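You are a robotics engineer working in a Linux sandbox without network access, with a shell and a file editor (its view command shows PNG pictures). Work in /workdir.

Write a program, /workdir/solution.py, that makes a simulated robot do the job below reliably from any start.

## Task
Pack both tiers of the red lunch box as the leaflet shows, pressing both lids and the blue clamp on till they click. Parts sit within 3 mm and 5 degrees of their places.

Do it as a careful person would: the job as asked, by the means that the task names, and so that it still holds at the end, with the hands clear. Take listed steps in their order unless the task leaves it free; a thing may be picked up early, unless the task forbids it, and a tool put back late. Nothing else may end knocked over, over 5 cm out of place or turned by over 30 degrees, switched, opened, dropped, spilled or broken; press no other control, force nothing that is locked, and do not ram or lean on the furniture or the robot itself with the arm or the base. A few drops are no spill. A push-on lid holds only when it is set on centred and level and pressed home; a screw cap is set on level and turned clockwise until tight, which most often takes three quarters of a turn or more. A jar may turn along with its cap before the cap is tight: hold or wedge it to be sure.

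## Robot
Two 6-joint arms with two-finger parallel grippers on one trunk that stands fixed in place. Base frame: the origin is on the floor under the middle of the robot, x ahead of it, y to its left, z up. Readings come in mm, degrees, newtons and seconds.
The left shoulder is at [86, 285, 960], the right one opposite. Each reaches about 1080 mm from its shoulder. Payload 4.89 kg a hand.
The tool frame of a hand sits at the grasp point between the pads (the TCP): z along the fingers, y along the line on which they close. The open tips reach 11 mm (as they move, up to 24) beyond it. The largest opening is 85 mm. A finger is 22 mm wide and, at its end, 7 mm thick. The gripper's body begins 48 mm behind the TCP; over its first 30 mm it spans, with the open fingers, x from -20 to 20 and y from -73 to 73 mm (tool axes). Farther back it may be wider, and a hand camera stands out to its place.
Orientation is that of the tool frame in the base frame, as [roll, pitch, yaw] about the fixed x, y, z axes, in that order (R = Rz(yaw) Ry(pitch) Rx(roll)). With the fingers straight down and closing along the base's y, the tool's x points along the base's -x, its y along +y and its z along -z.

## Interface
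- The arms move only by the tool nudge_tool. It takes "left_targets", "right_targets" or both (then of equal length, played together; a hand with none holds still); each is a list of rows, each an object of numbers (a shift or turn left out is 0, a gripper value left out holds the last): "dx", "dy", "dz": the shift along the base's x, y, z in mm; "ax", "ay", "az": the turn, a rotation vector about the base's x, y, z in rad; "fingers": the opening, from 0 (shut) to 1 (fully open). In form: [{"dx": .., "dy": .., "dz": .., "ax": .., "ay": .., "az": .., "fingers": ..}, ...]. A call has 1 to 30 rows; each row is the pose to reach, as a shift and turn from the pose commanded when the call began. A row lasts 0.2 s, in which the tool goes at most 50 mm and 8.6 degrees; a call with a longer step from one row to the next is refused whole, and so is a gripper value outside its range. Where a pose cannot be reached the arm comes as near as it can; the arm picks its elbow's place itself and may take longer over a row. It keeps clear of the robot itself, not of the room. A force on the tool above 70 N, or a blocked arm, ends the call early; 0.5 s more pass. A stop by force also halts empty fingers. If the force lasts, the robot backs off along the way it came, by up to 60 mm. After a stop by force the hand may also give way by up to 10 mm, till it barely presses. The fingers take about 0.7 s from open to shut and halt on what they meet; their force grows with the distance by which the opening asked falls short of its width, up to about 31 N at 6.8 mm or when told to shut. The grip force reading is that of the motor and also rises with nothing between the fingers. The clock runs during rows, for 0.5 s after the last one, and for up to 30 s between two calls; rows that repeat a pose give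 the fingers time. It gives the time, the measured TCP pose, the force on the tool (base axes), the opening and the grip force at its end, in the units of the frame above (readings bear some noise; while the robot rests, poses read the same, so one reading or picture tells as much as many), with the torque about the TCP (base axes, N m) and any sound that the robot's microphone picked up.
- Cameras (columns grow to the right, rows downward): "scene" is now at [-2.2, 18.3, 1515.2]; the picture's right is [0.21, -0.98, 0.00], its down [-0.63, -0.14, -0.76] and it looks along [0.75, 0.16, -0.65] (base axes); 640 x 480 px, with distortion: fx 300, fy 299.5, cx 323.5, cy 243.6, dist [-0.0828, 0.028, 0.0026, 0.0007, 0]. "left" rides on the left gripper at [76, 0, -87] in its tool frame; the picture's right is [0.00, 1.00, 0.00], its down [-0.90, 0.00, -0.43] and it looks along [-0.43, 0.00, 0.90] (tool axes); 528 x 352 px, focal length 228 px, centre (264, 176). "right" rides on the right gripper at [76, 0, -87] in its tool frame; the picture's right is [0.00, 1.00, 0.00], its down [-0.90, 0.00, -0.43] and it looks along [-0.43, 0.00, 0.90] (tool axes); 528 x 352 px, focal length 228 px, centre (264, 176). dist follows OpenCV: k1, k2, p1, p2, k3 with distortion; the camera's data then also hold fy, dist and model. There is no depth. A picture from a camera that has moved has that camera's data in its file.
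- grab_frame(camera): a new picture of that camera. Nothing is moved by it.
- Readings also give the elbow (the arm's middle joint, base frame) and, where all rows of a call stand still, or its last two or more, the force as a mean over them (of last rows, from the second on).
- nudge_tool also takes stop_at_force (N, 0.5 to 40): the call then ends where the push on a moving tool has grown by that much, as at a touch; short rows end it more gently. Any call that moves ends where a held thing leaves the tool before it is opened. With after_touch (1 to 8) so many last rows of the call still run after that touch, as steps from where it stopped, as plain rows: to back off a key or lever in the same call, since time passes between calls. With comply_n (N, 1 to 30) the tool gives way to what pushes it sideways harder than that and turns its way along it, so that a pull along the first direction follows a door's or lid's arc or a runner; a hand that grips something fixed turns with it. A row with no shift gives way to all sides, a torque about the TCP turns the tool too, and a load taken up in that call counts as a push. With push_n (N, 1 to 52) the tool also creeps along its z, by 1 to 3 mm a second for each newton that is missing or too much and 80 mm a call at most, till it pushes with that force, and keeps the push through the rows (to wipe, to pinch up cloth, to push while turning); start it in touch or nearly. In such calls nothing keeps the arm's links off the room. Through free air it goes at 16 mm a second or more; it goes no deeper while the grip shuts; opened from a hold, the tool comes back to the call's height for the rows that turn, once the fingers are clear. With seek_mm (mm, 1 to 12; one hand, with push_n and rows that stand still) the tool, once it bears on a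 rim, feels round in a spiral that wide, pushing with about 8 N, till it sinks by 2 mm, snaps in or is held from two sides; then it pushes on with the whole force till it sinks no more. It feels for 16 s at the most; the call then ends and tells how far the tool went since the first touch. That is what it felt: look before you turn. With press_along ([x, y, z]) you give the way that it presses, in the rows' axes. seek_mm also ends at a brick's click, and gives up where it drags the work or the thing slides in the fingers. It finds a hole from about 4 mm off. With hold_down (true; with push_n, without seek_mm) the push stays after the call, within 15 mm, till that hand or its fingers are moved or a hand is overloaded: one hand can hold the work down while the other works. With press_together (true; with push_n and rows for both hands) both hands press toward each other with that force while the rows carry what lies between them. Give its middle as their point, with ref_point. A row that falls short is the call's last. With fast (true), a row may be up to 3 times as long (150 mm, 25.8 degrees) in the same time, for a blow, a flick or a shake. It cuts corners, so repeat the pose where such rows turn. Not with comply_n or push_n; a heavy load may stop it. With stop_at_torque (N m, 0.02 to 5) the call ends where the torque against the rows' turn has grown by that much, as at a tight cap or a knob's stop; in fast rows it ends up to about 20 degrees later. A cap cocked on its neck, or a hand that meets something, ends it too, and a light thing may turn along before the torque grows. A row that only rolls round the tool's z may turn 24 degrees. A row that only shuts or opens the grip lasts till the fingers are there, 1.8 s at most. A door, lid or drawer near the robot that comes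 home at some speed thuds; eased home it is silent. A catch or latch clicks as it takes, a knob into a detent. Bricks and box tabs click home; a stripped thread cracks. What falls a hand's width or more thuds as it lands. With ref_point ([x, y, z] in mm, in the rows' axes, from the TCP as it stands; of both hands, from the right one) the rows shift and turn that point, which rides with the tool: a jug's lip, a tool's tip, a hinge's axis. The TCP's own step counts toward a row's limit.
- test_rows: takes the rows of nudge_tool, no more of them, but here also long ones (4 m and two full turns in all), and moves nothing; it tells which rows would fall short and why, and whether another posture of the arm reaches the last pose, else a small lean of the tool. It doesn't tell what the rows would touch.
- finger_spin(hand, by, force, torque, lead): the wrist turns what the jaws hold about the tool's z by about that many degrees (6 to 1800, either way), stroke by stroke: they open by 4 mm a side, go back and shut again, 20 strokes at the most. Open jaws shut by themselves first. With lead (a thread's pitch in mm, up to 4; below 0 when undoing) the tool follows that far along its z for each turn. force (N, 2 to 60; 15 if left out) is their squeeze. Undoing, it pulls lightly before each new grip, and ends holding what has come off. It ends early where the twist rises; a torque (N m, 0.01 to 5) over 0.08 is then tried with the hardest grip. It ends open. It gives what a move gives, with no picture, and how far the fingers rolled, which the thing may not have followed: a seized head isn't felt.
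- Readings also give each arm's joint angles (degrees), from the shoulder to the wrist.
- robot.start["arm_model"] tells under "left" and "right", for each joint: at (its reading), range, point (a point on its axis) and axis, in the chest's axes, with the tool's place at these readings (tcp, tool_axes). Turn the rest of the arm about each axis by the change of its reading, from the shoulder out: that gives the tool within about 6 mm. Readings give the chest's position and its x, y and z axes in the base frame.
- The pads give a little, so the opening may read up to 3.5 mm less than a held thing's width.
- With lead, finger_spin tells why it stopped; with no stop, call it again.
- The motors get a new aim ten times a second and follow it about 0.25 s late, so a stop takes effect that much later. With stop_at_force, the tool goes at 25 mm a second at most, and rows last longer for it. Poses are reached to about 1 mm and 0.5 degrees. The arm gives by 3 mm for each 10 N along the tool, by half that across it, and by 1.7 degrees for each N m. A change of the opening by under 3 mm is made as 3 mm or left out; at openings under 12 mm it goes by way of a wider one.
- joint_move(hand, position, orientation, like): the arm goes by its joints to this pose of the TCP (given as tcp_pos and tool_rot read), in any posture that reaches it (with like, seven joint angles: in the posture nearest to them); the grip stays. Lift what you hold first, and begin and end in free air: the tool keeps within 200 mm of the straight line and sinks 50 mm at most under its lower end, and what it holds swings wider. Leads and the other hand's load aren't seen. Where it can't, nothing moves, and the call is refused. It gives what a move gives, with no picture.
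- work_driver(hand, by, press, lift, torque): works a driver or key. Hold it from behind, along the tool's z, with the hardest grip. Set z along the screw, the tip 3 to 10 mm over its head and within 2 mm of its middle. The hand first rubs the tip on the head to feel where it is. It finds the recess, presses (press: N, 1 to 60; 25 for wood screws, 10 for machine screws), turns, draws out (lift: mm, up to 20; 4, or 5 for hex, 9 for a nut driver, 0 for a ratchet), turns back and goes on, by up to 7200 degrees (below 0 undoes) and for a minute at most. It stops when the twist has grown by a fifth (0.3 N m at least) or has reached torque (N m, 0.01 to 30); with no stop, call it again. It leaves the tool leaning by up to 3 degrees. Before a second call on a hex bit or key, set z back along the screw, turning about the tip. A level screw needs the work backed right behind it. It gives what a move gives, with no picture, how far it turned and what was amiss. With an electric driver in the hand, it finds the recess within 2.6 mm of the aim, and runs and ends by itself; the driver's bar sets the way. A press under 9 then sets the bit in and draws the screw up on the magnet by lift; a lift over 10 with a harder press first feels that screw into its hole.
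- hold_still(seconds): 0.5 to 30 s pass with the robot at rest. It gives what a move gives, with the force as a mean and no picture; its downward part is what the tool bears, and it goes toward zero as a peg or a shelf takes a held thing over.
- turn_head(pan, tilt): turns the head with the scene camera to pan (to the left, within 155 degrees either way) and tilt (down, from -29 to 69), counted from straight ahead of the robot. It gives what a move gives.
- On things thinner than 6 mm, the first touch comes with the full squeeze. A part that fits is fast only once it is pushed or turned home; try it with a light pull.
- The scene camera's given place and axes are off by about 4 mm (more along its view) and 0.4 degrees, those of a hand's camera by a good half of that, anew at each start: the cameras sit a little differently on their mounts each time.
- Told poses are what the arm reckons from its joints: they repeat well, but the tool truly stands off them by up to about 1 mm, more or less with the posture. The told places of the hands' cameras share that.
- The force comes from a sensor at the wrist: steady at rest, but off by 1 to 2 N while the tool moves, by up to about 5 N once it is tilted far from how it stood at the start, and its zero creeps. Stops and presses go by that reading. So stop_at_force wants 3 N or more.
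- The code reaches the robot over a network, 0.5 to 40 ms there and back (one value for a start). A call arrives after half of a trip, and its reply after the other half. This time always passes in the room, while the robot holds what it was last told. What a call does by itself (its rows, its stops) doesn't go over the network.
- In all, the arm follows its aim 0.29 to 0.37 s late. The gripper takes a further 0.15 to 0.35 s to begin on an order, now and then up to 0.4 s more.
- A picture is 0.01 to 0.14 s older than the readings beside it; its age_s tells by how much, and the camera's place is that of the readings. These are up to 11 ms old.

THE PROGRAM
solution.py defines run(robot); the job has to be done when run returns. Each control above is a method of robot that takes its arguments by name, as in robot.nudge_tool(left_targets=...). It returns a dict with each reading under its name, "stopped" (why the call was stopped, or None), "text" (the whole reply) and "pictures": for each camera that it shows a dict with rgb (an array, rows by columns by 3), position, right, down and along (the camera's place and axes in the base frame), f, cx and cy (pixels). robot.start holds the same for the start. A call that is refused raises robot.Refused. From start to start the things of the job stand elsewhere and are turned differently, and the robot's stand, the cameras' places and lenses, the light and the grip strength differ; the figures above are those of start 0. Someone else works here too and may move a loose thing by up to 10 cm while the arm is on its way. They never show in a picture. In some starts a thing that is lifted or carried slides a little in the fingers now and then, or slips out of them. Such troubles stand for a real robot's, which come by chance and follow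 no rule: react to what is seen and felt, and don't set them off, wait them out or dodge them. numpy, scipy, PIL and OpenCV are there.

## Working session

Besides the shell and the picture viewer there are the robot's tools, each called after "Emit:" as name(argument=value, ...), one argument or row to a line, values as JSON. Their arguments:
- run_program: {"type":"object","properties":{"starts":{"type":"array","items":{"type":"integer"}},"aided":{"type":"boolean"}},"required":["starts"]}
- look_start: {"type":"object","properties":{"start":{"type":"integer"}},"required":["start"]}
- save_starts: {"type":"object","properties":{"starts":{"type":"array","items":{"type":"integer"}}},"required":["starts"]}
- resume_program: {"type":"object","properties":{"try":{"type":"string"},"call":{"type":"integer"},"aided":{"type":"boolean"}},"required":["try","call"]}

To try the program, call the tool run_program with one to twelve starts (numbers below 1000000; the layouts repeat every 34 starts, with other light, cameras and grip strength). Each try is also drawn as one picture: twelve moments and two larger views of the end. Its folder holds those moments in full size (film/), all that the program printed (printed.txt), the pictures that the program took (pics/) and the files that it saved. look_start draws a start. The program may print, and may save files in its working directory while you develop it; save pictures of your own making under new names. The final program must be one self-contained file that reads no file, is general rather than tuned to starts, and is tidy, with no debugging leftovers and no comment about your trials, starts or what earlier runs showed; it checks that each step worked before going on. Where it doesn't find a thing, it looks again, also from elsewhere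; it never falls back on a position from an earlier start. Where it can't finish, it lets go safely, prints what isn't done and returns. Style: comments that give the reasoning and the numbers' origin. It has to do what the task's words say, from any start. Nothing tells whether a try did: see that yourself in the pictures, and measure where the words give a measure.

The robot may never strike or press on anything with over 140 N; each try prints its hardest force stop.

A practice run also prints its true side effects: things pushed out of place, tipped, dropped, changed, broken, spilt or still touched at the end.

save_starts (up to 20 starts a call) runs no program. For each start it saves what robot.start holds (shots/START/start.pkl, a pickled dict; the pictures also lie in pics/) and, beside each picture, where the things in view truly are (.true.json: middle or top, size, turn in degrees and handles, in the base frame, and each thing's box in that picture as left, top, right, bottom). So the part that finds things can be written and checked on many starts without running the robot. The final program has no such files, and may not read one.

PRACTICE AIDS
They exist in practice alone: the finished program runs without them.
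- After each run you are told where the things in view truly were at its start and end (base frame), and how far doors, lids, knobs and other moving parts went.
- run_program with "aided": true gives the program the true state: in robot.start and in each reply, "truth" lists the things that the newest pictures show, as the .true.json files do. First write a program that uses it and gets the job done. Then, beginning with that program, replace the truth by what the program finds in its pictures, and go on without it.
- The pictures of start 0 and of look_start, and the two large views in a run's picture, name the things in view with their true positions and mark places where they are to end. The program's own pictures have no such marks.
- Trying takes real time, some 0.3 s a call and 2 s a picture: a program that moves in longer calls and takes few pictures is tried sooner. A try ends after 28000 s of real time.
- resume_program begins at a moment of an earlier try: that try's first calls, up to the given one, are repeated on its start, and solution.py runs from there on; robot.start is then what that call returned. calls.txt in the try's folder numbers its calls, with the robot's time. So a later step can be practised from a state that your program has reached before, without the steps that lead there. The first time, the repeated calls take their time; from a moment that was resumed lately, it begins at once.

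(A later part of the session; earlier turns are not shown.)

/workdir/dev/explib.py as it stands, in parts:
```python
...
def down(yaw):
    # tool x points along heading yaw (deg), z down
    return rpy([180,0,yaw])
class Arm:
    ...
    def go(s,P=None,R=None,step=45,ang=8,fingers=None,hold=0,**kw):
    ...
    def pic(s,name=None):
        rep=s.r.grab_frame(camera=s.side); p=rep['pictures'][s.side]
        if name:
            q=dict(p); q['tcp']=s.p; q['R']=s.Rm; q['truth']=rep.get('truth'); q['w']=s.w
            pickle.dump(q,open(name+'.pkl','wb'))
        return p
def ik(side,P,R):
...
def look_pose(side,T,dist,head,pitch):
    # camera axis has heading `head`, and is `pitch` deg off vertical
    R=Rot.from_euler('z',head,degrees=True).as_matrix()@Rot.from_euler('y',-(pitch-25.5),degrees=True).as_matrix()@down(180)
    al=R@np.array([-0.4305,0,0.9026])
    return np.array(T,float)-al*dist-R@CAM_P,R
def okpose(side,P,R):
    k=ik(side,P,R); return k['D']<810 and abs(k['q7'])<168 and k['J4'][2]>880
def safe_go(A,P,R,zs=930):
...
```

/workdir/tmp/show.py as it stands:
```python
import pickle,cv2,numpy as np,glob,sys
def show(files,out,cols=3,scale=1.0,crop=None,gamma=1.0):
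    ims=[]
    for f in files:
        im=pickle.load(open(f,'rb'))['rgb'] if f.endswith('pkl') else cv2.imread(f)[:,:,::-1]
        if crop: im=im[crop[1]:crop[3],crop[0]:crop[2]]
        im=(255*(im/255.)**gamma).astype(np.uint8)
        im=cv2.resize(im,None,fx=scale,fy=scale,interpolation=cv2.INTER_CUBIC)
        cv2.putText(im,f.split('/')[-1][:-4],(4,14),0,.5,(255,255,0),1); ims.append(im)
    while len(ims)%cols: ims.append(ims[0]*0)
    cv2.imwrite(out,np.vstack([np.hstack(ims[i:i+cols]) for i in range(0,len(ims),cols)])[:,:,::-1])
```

View /workdir/tmp/a.png

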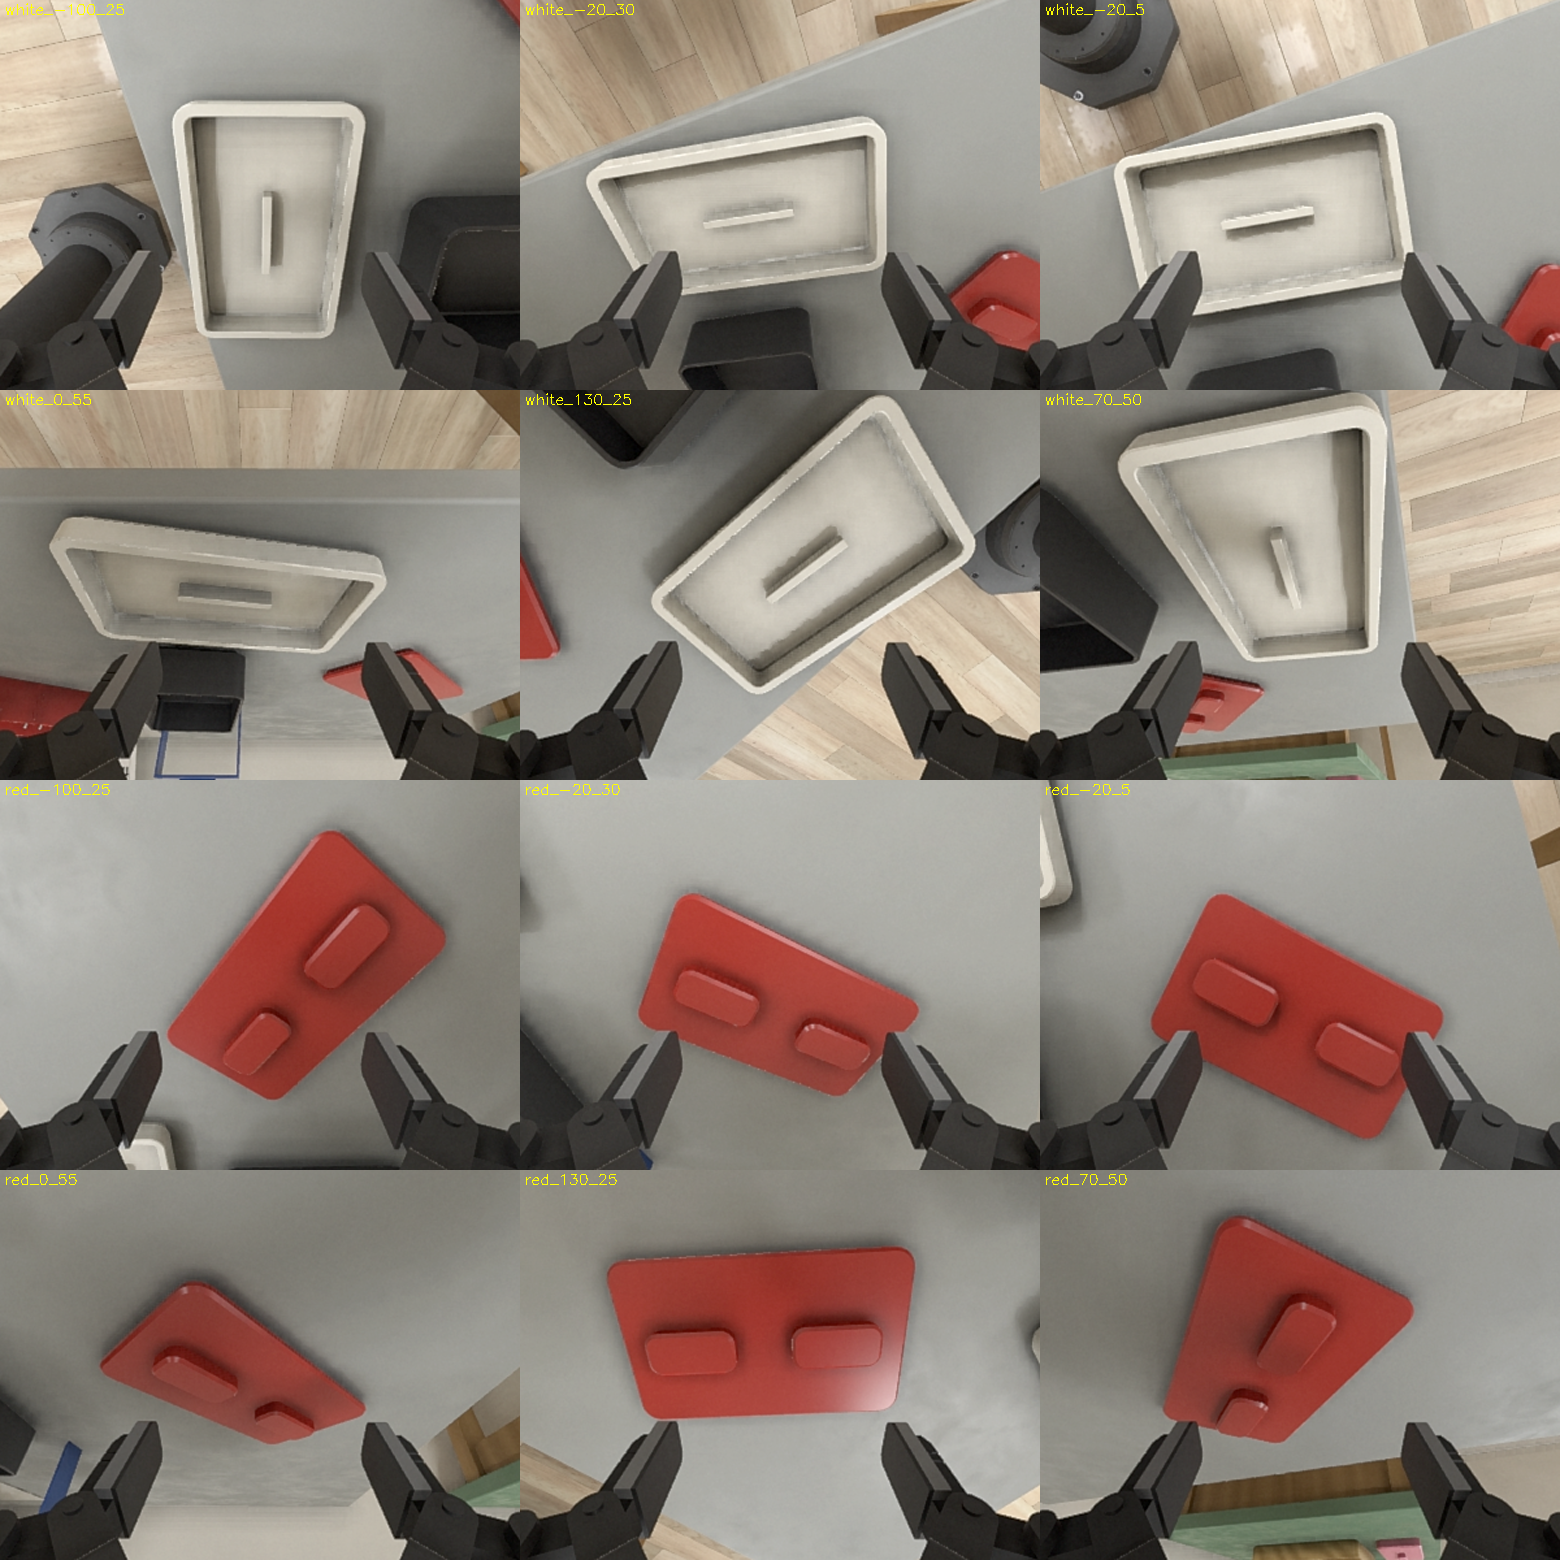

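View /workdir/tmp/b.png

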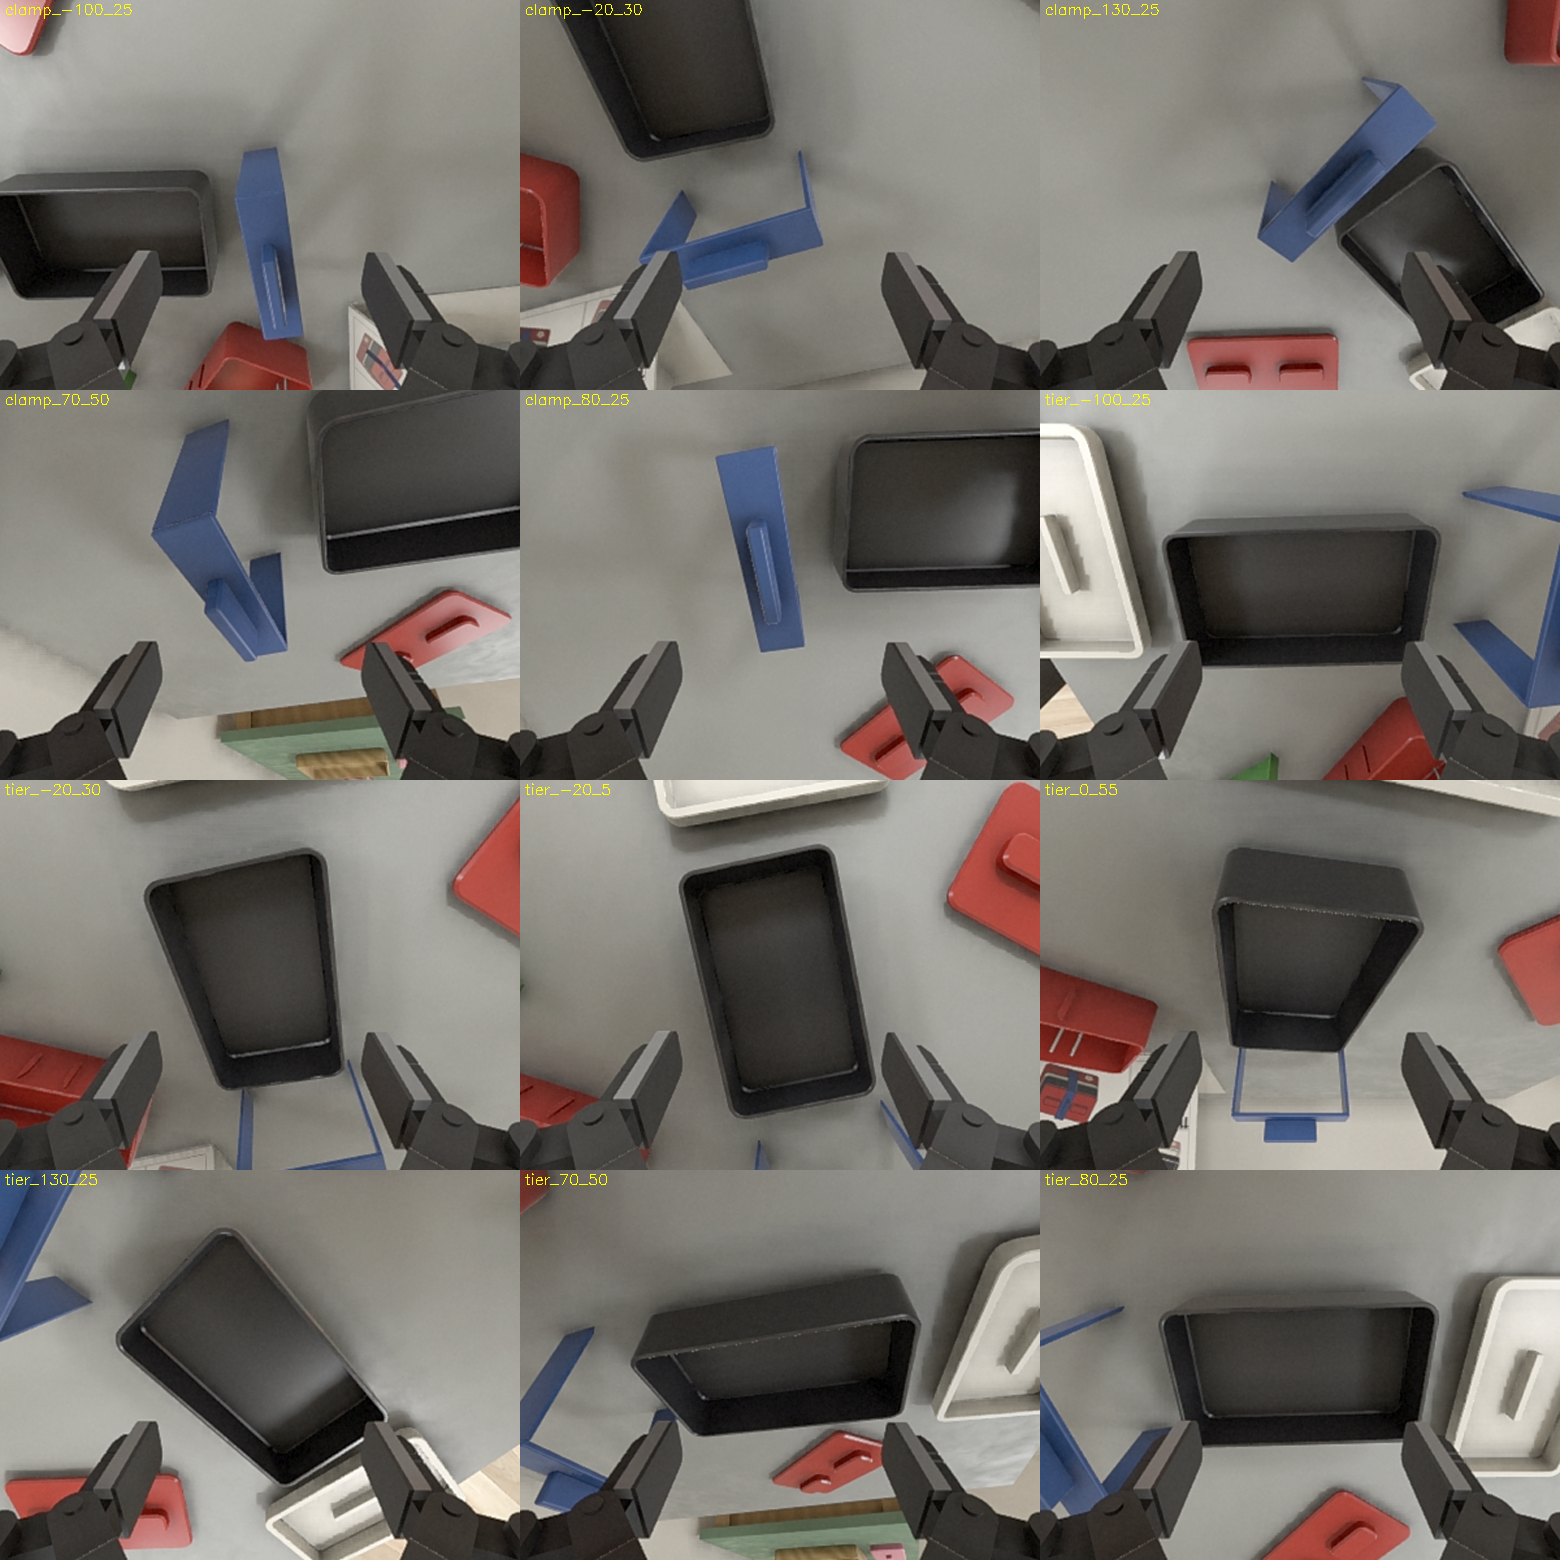

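View /workdir/tmp/c.png

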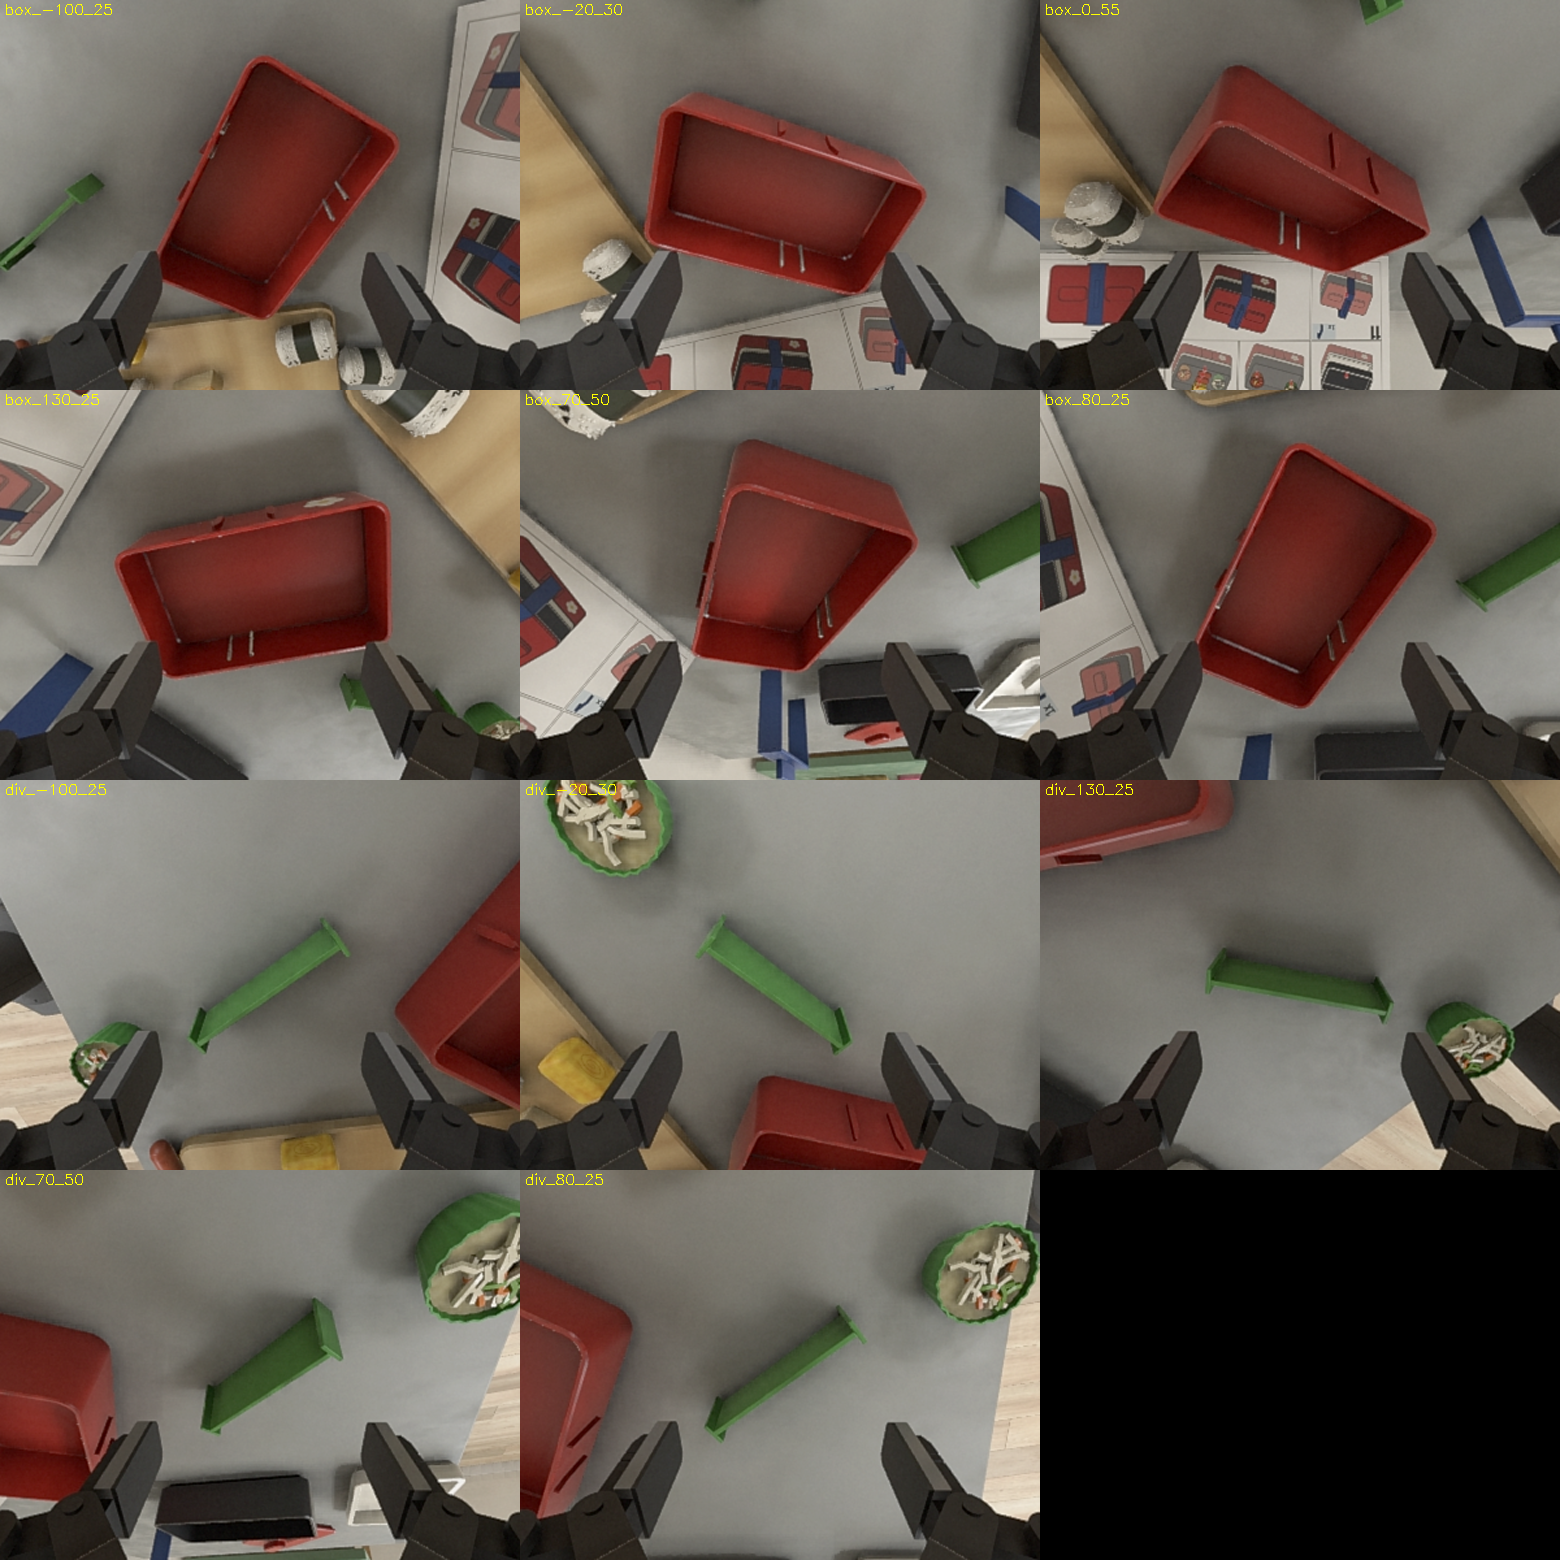

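View /workdir/tmp/d.png

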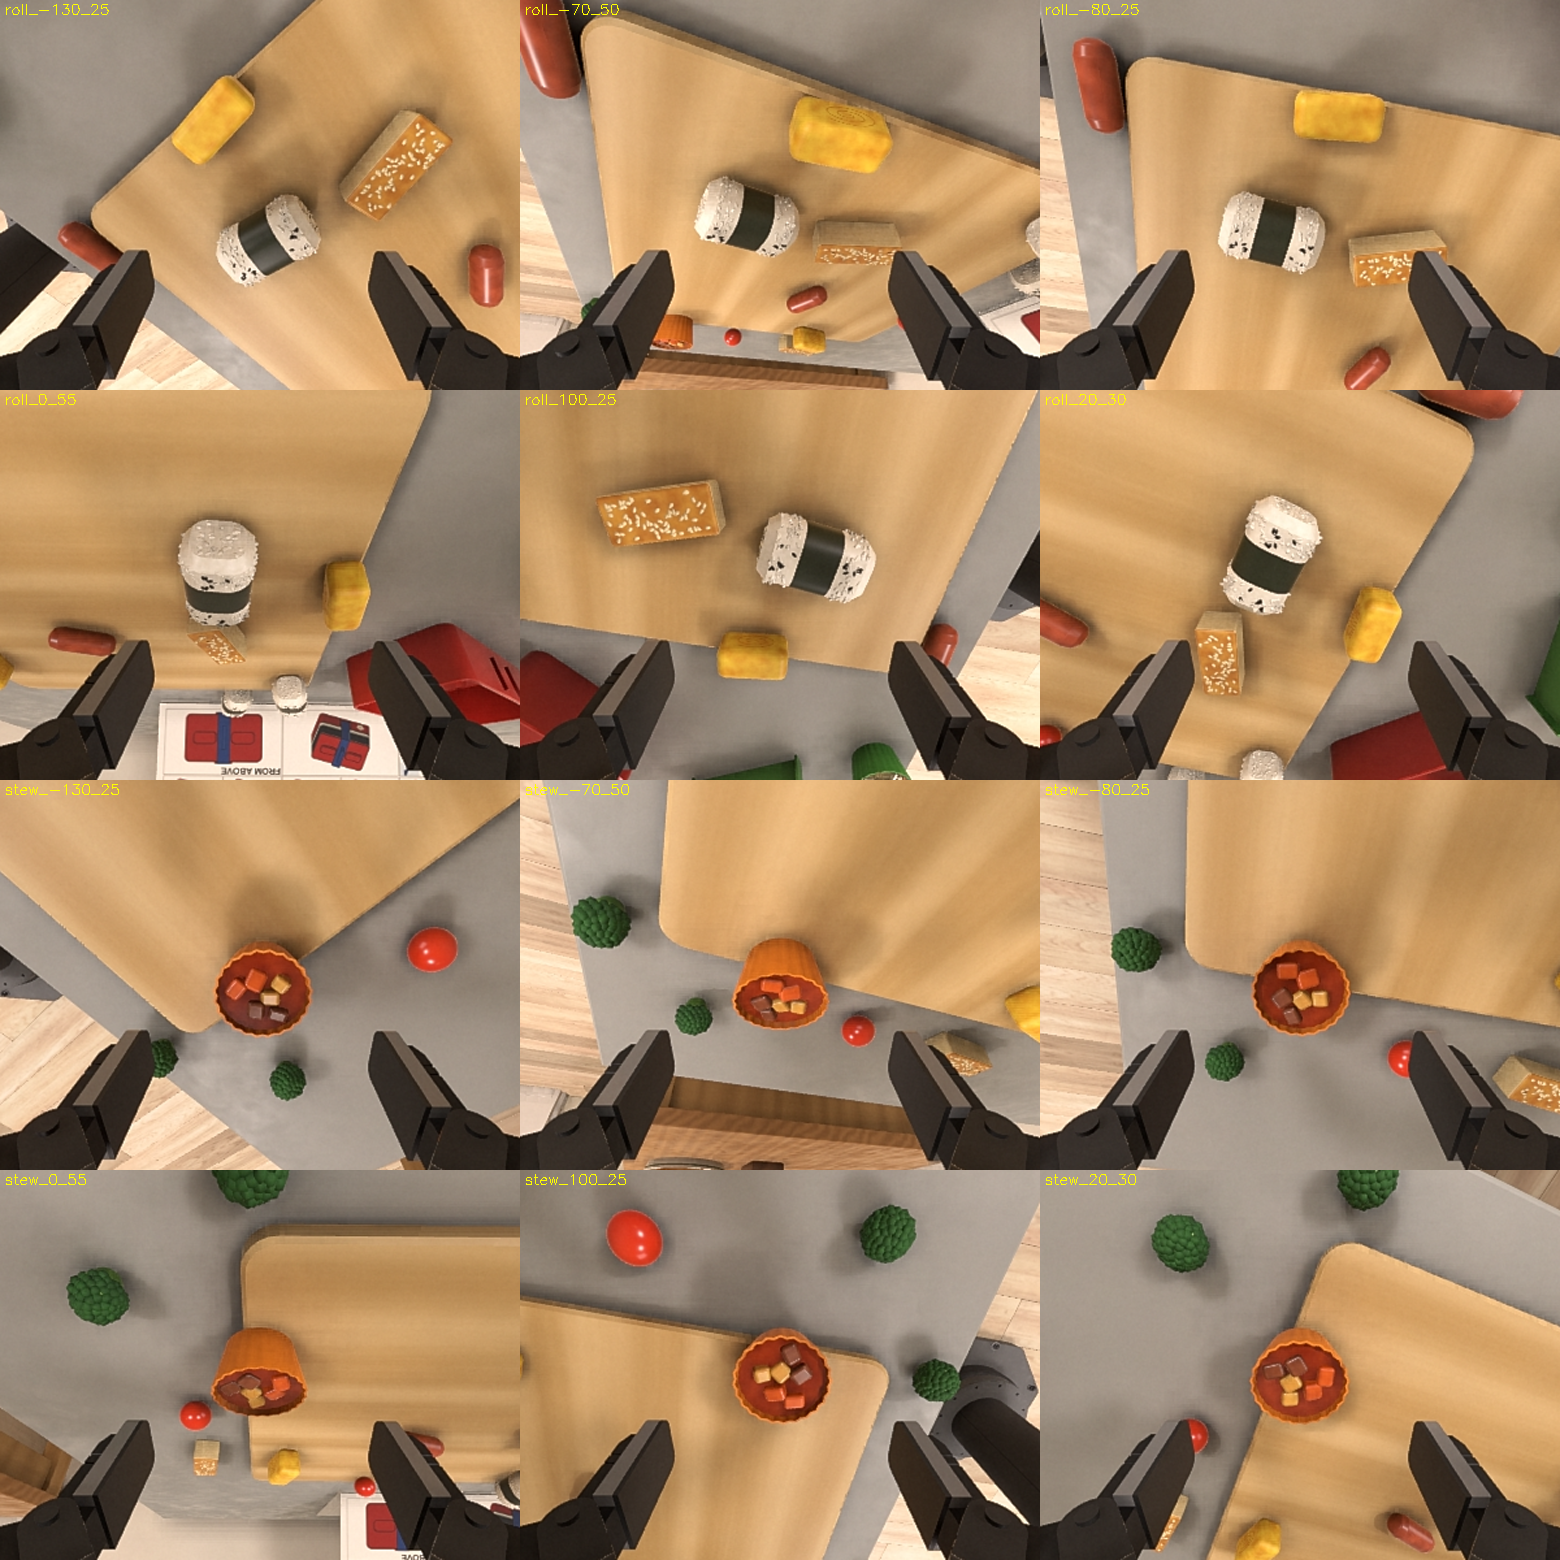

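```bash
cd /workdir; cat >> dev/explib.py <<'E'
def tip(w): return np.sqrt(57.5**2-(w/2-5.7)**2)-33
def best_down(side,P,yaw):
    c=[down(yaw),down(yaw+180)]
    return min(c,key=lambda R:abs(ik(side,np.array(P,float),R)['q7']))
def fing(A,w,hold=2):
    r=A.go(fingers=float(np.clip(w/85,0,1)),hold=hold); return r
E
cat dev/explib.py > solution.py; cat >> solution.py <<'E'
def run(robot):
    L=Arm(robot,'left'); A=Arm(robot,'right')
    L.go([550,450,1050])
    T=robot.start['truth']
    def find(name,xy): return min([t for t in T if t['name']==name],key=lambda t:np.hypot(t['centre'][0]-xy[0],t['centre'][1]-xy[1]))
    # name, xy, tool yaw offset, width, tip height
    for name,xy,off,w,h,seq in [('rice roll',(894,-53),0,52,6,[54,51,48,45,40,0]),('sesame toast finger',(852,-395),0,52,4,[53,50,47,44,0]),('omelette slice',(834,-319),90,40,4,[42,39,36,33,0]),
            ('small sausage',(783,-214),90,44,2,[46,43,40,37,0]),('cherry tomato',(903,-222),0,24,3,[26,23,20,17,0]),('stew cup',(678,-342),63,46,6,[48,45,42,39,0])]:
        t=find(name,xy); P=np.array([t['centre'][0],t['centre'][1],t['foot_top_z'][0]+h+tip(w)])
        R=best_down('right',P,t['yaw']+off)
        fing(A,w+14); safe_go(A,P+[0,0,50],R,850); A.go(P,step=15,hold=1)
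        print(name,'at',(A.p-P).round(2),'w',A.w,A.F)
        for k in seq:
            r=fing(A,k,3); print('   ask',k,'w',A.w,'g',A.g,'F',A.F,r['stopped'],[l for l in r['text'].split('\n') if not l.startswith(('left','right','chest','head','time'))])
        A.go(P+[0,0,40],step=15,hold=1); A.pic('held_'+name.split()[-1]); print('   lifted w',A.w,A.g,A.F)
        A.go(P+[0,0,0.5],step=15); fing(A,w+10); A.go(P+[0,0,50],step=20,hold=1);A.pic('after_'+name.split()[-1])
    safe_go(A,np.array([550,-450,1050.]),down(180))
    # the box by its wall
    A=L; t=find('lunch box',(0,0)); a=np.radians(t['yaw']); c=np.array(t['centre'])
    P=c+np.array([-np.sin(a),np.cos(a),0])*51; P[2]=752+24
    R=best_down('left',P,t['yaw']); fing(A,25); safe_go(A,P+[0,0,50],R,900); A.go(P,step=15,hold=1); fing(A,0,3); print('box wall',A.w,A.g,A.F)
    A.go(P+[0,0,50],step=15,hold=3); print(A.rep['text'])
    R2=Rot.from_euler('z',38,degrees=True).as_matrix()@R
    P2=P+[-150,120,0]
    A.go(P2+[0,0,50],R2,step=25); A.go(P2+[0,0,.5],step=10); fing(A,25); A.go(P2+[0,0,150])
    r=robot.grab_frame(camera='scene')
E
```

```text
(no output)
```

Emit:
run_program(
  starts=[28],
  aided=true,
)

```text
start 28: the program ran to its end; ended at 170 s after 113 calls; force stops 0; side effects: bx rice broken; bx toast broken; bx egg broken; bx tomato broken; picture: runs/007_start28/film.png
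truly, at the start (base frame, mm): lunch box middle [877.0, 95.0, 753.0], turned 52.0 degrees; box divider middle [708.0, 102.0, 747.0], turned 119.0 degrees; side dish tier middle [815.0, 330.0, 753.0], turned 172.0 degrees; rice roll middle [894.0, -53.0, 757.0], turned 98.0 degrees; rice roll middle [698.0, -105.0, 757.0], turned 84.0 degrees; rice roll middle [953.0, -113.0, 745.0], turned -102.0 degrees; sesame toast finger middle [772.0, -113.0, 752.0], turned 107.0 degrees; sesame toast finger middle [852.0, -395.0, 740.0], turned 81.0 degrees; salad cup middle [605.0, 66.0, 743.0], turned -1.0 degrees; stew cup middle [678.0, -342.0, 755.0], turned -63.0 degrees; omelette slice middle [719.0, -39.0, 754.0], turned -174.0 degrees; omelette slice middle [834.0, -319.0, 754.0], turned -16.0 degrees; small sausage middle [602.0, -49.0, 739.0], turned 95.0 degrees; small sausage middle [783.0, -214.0, 751.0], turned -112.0 degrees; cherry tomato middle [903.0, -222.0, 753.0], turned -111.0 degrees; cherry tomato middle [755.0, -389.0, 741.0], turned 72.0 degrees
truly, at the end (base frame, mm): lunch box middle [742.0, 246.0, 782.0], turned 100.0 degrees; box divider middle [708.0, 102.0, 747.0], turned 119.0 degrees; side dish tier middle [829.0, 338.0, 753.0], turned 170.0 degrees; rice roll middle [893.0, -53.0, 757.0], turned 98.0 degrees; rice roll middle [698.0, -105.0, 757.0], turned 84.0 degrees; rice roll middle [953.0, -113.0, 745.0], turned -102.0 degrees; sesame toast finger middle [772.0, -113.0, 752.0], turned 107.0 degrees; sesame toast finger middle [852.0, -395.0, 740.0], turned 81.0 degrees; salad cup middle [605.0, 66.0, 743.0], turned -1.0 degrees; stew cup middle [678.0, -342.0, 755.0], turned -62.0 degrees; omelette slice middle [719.0, -39.0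, 754.0], turned -174.0 degrees; omelette slice middle [834.0, -319.0, 754.0], turned -16.0 degrees; small sausage middle [602.0, -49.0, 739.0], turned 95.0 degrees; small sausage middle [783.0, -214.0, 751.0], turned -112.0 degrees; cherry tomato middle [903.0, -222.0, 753.0], turned -111.0 degrees; cherry tomato middle [755.0, -389.0, 741.0], turned 72.0 degrees
g 16.4 F [-0.6 -0.2  3.5] None []
   ask 0 w 38.7 g 39.1 F [-1.2 -0.2  5.6] None []
   lifted w 37.2 33.0 [ 0.2  0.  -0.6]
omelette slice at [-0.4  -0.1   0.41] w 54.1 [0.6 0.2 0.8]
   ask 42 w 42.1 g 0.2 F [0.2 0.  0.9] None []
   ask 39 w 39.3 g 0.8 F [0.5 0.  1.3] None []
   ask 36 w 36.9 g 1.5 F [ 0.4 -0.3  1.5] None []
   ask 33 w 34.1 g 3.8 F [ 0.5 -0.1  3.1] None []
   ask 0 w 14.3 g 39.4 F [ 0.2 -0.5  3.7] None []
   lifted w 14.3 40.0 [ 0.3 -0.4 -1. ]
small sausage at [-0.3  -0.4   0.16] w 58.5 [ 0.7 -0.4  0.8]
   ask 46 w 46.3 g 0.1 F [ 0.3 -0.4  0.8] None []
   ask 43 w 43.7 g 1.6 F [ 0.6 -0.3  0.8] None []
   ask 40 w 42.4 g 8.1 F [ 0.4 -0.3  1.4] None []
   ask 37 w 41.6 g 14.9 F [ 0.4 -0.3  0.9] None []
   ask 0 w 38.5 g 34.4 F [ 0.4 -0.3  1.2] None []
   lifted w 38.5 34.7 [ 0.2  0.1 -0.3]
cherry tomato at [-0.6   0.4   0.25] w 38.5 [0.  0.  0.9]
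   ask 26 w 26.5 g 0.1 F [-0.3  0.1  0.5] None []
   ask 23 w 23.1 g 0.2 F [-0.1 -0.1  0.9] None []
   ask 20 w 22.4 g 5.5 F [-0.2 -0.2  1.1] None []
   ask 17 w 21.6 g 12.2 F [-0.2 -0.1  1. ] None []
   ask 0 w 14.3 g 32.6 F [-0.1  0.   0.8] None []
   lifted w 14.3 32.8 [ 0.2 -0.4 -0.1]
stew cup at [-0.4   0.5  -0.14] w 60.3 [ 0.1 -0.3  0.8]
   ask 48 w 48.4 g 0.0 F [ 0.  -0.1  0.4] None []
   ask 45 w 45.5 g 0.1 F [ 0.6 -0.8  0.3] None []
   ask 42 w 44.7 g 18.6 F [ 0.2 -0.7  0.3] None []
   ask 39 w 44.7 g 18.7 F [ 0.2 -0.8  0.6] None []
   ask 0 w 44.7 g 37.4 F [ 0.  -0.4  0.8] None []
   lifted w 44.7 37.3 [-0.3 -0.4 -0.6]
box wall 2.9 35.0 [ 0.  -0.6  0.2]
time_s: 162.4
left_tcp_pos: [836.8, 126.7, 826.5]
left_tool_rot: [179.9, -0.1, -128.0]
left_contact_force: [0.3, -0.1, -1.7]
left_mean force: [0.01, -0.08, -1.54]
left_ft_torque: [0.06, 0.08, -0.02]
left_width: 2.9
left_grasp_force: 34.8
left_joint angles: [11.4, 55.6, 0.0, 54.1, 109.5, 90.0, 63.4]
left_elbow: [402.1, 344.2, 1199.9]
right_tcp_pos: [549.4, -449.8, 1050.0]
right_tool_rot: [180.0, 0.0, 180.0]
right_contact_force: [-0.3, -0.1, -0.3]
right_mean force: [-0.05, -0.06, -0.04]
right_ft_torque: [0.03, -0.04, 0.01]
right_width: 56.7
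right_grasp_force: 0.1
right_joint angles: [-19.4, -1.2, 0.0, 104.9, 103.7, 89.9, -19.3]
right_elbow: [53.9, -410.0, 1384.9]
left joints allow a turn about the tool's z of: [230.0, -110.0]
chest position: [-0.1, -0.1, 960.1]
chest axes: [[1.0, 0.0, 0.0], [0.0, 1.0, 0.0], [0.0, 0.0, 1.0]]
head pan, tilt: [-0.5, 44.8]
  go left stopped None err [ 1.5 -1.6 21.8]
  go left stopped None err [ -1.4   1.8 -21.1]
```

```bash
cd /workdir; head -22 runs/007_start28/printed.txt; cd tmp; python3 -c "
from show import *
d='../runs/007_start28/'
show([d+a+'_'+b+'.pkl' for a in ['held','after'] for b in ['roll','finger','slice','sausage','tomato','cup']],'a.png',3,1.6,(114,100,414,330),1)
"
```

```text
rice roll at [-0.1  0.5  0.1] w 66.3 [0.1 0.4 0.7]
   ask 54 w 54.1 g 0.0 F [-0.1  0.1  0.7] None []
   ask 51 w 51.5 g 0.6 F [-0.2 -0.1  1. ] None []
  go right stopped stopped in row 4 (right hand): the held thing left the tool; the commanded pose is now the measured one err [-0.1  0.5 -0.4]
   ask 48 w 48.9 g 0.5 F [ 0.4 -0.4  0.3] stopped in row 4 (right hand): the held thing left the tool; the commanded pose is now the measured one ['stopped in row 4 (right hand): the held thing left the tool; the commanded pose is now the measured one']
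   ask 45 w 45.2 g 2.3 F [ 0.2 -0.2  1.6] None []
   ask 40 w 42.1 g 5.1 F [ 0.2 -0.4  1.4] None []
   ask 0 w 22.4 g 28.6 F [0.3 0.  3.4] None []
   lifted w 18.7 39.1 [-0.2  0.1 -0.6]
sesame toast finger at [-0.6 -0.2  0.3] w 65.5 [ 0.2 -0.1  0.8]
   ask 53 w 52.8 g 0.0 F [ 0.2 -0.5  0.9] None []
   ask 50 w 50.7 g 2.6 F [-0.2  0.1  1.8] None []
   ask 47 w 49.7 g 9.0 F [ 0.1 -0.3  1.7] None []
   ask 44 w 48.9 g 16.4 F [-0.6 -0.2  3.5] None []
   ask 0 w 38.7 g 39.1 F [-1.2 -0.2  5.6] None []
   lifted w 37.2 33.0 [ 0.2  0.  -0.6]
omelette slice at [-0.4  -0.1   0.41] w 54.1 [0.6 0.2 0.8]
   ask 42 w 42.1 g 0.2 F [0.2 0.  0.9] None []
   ask 39 w 39.3 g 0.8 F [0.5 0.  1.3] None []
   ask 36 w 36.9 g 1.5 F [ 0.4 -0.3  1.5] None []
   ask 33 w 34.1 g 3.8 F [ 0.5 -0.1  3.1] None []
   ask 0 w 14.3 g 39.4 F [ 0.2 -0.5  3.7] None []
```

View /workdir/tmp/a.png

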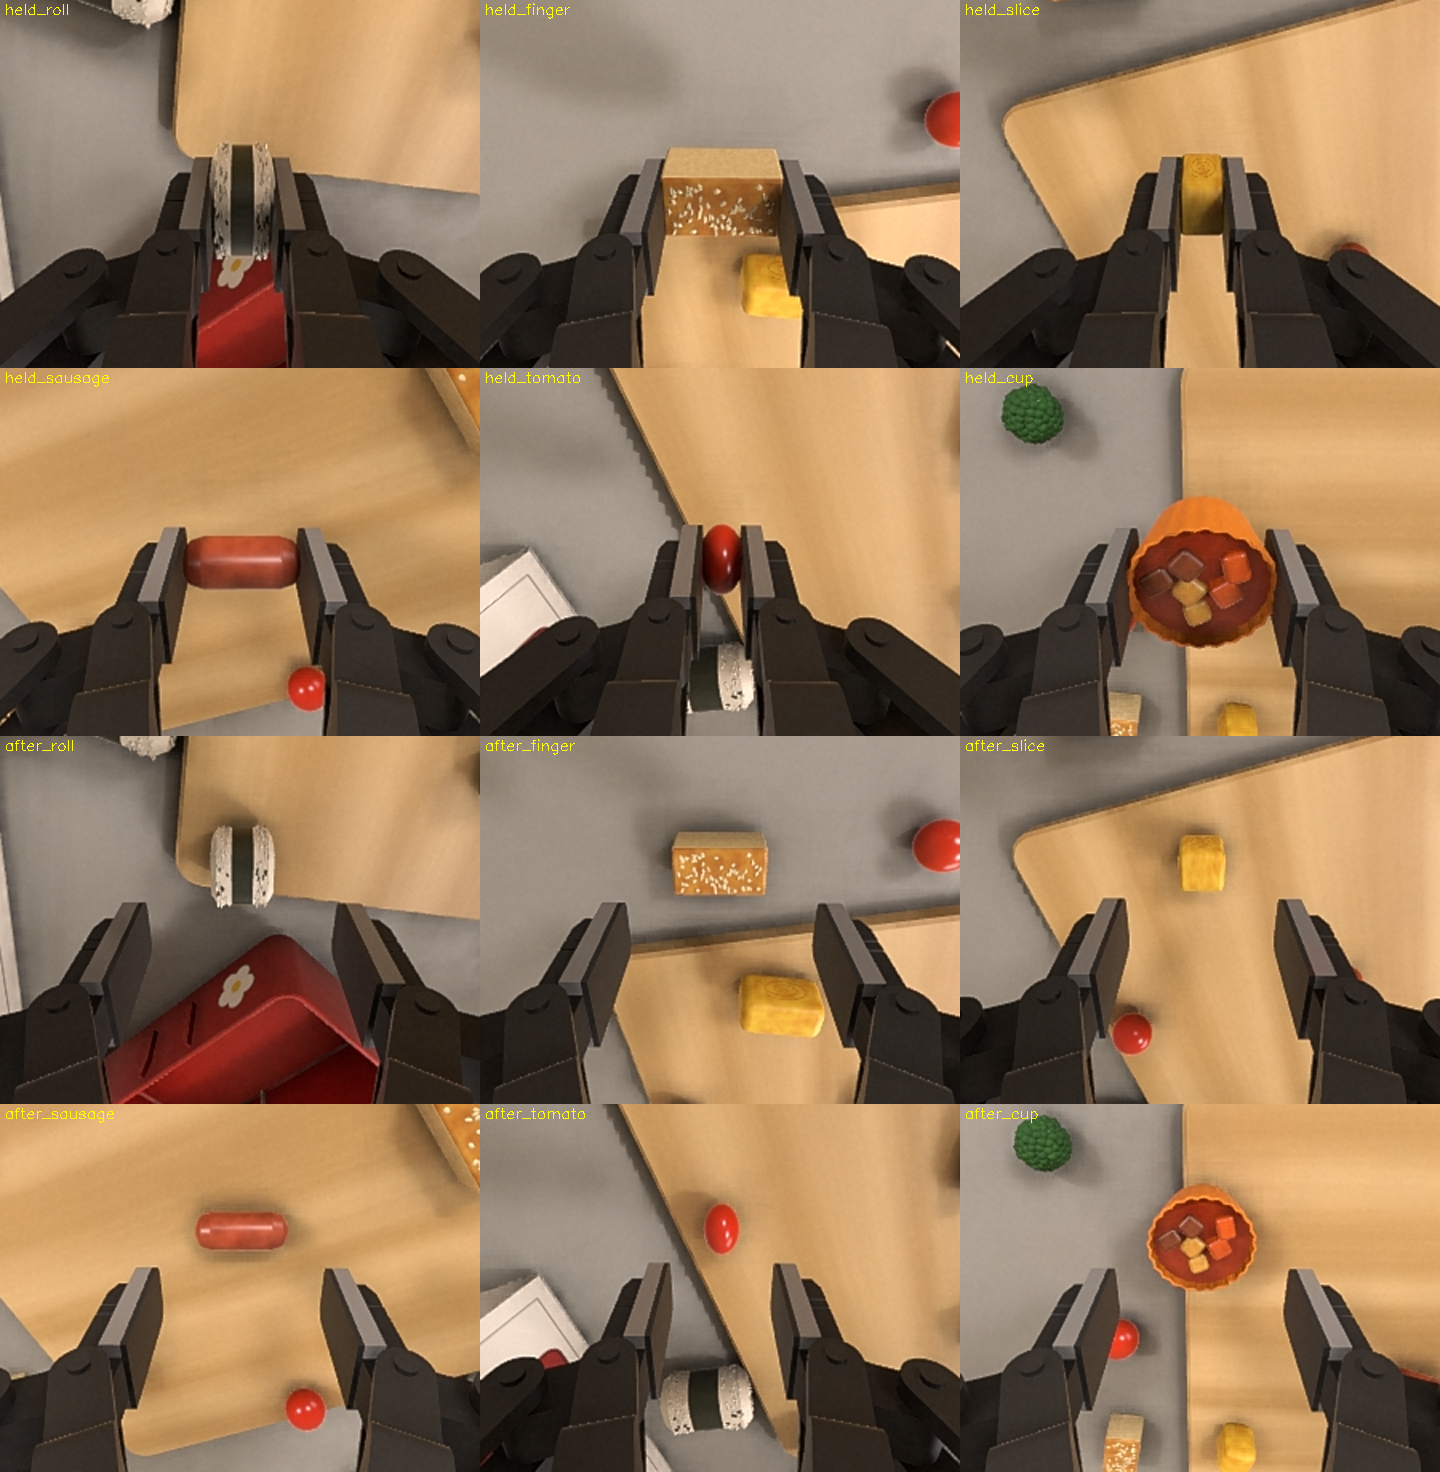

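```bash
cd /workdir; cat dev/explib.py > solution.py; cat >> solution.py <<'E'
def cam_pose(C,head,pitch):
    P,R=look_pose('left',[0,0,0],0,head,pitch); return P+np.array(C,float),R
SURVEY=[(780,440,90,25),(780,230,90,25),(740,30,80,25),(700,120,10,30),(540,110,0,30),(560,450,0,30),(720,430,0,30),(780,560,-90,25),(780,300,-90,25),(720,80,-70,30)]
def run(robot):
    L=Arm(robot,'left'); Rr=Arm(robot,'right')
    safe_go(L,np.array([450,560,1050.]),down(180)); safe_go(Rr,np.array([450,-560,1050.]),down(180))
    p=robot.grab_frame(camera='scene'); q=p['pictures']['scene']; q['truth']=p['truth']; pickle.dump(q,open('scene.pkl','wb'))
    T=p['truth']
    for A,s in ((L,1),(Rr,-1)):
        for i,(x,y,h,pt) in enumerate(SURVEY):
            P,R=cam_pose([x,s*y,1050],s*h,pt)
            if not okpose(A.side,P,R): print('skip',i,ik(A.side,P,R)); continue
            safe_go(A,P,R,900); A.pic(f'sv_{A.side}_{i}')
        for n,t in enumerate(T):
            if t['tilt']>0 and (t['centre'][1]>0)==(s>0):
                k=0
                az=np.degrees(np.arctan2(t['centre'][1]-420*s,t['centre'][0]-60))
                for h,pt in [(-50,35),(0,25),(50,35)]:
                    for extra in range(0,30,3):
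                        P,R=look_pose(A.side,t['centre'],175,az+h,pt+extra)
                        if okpose(A.side,P,R):
                            if P[2]>795: safe_go(A,P,R,880); A.pic(f'cl_{n}_{k}'); k+=1
                            break
        safe_go(A,np.array([450,560*s,1050.]),down(180))
E
```

```text
(no output)
```

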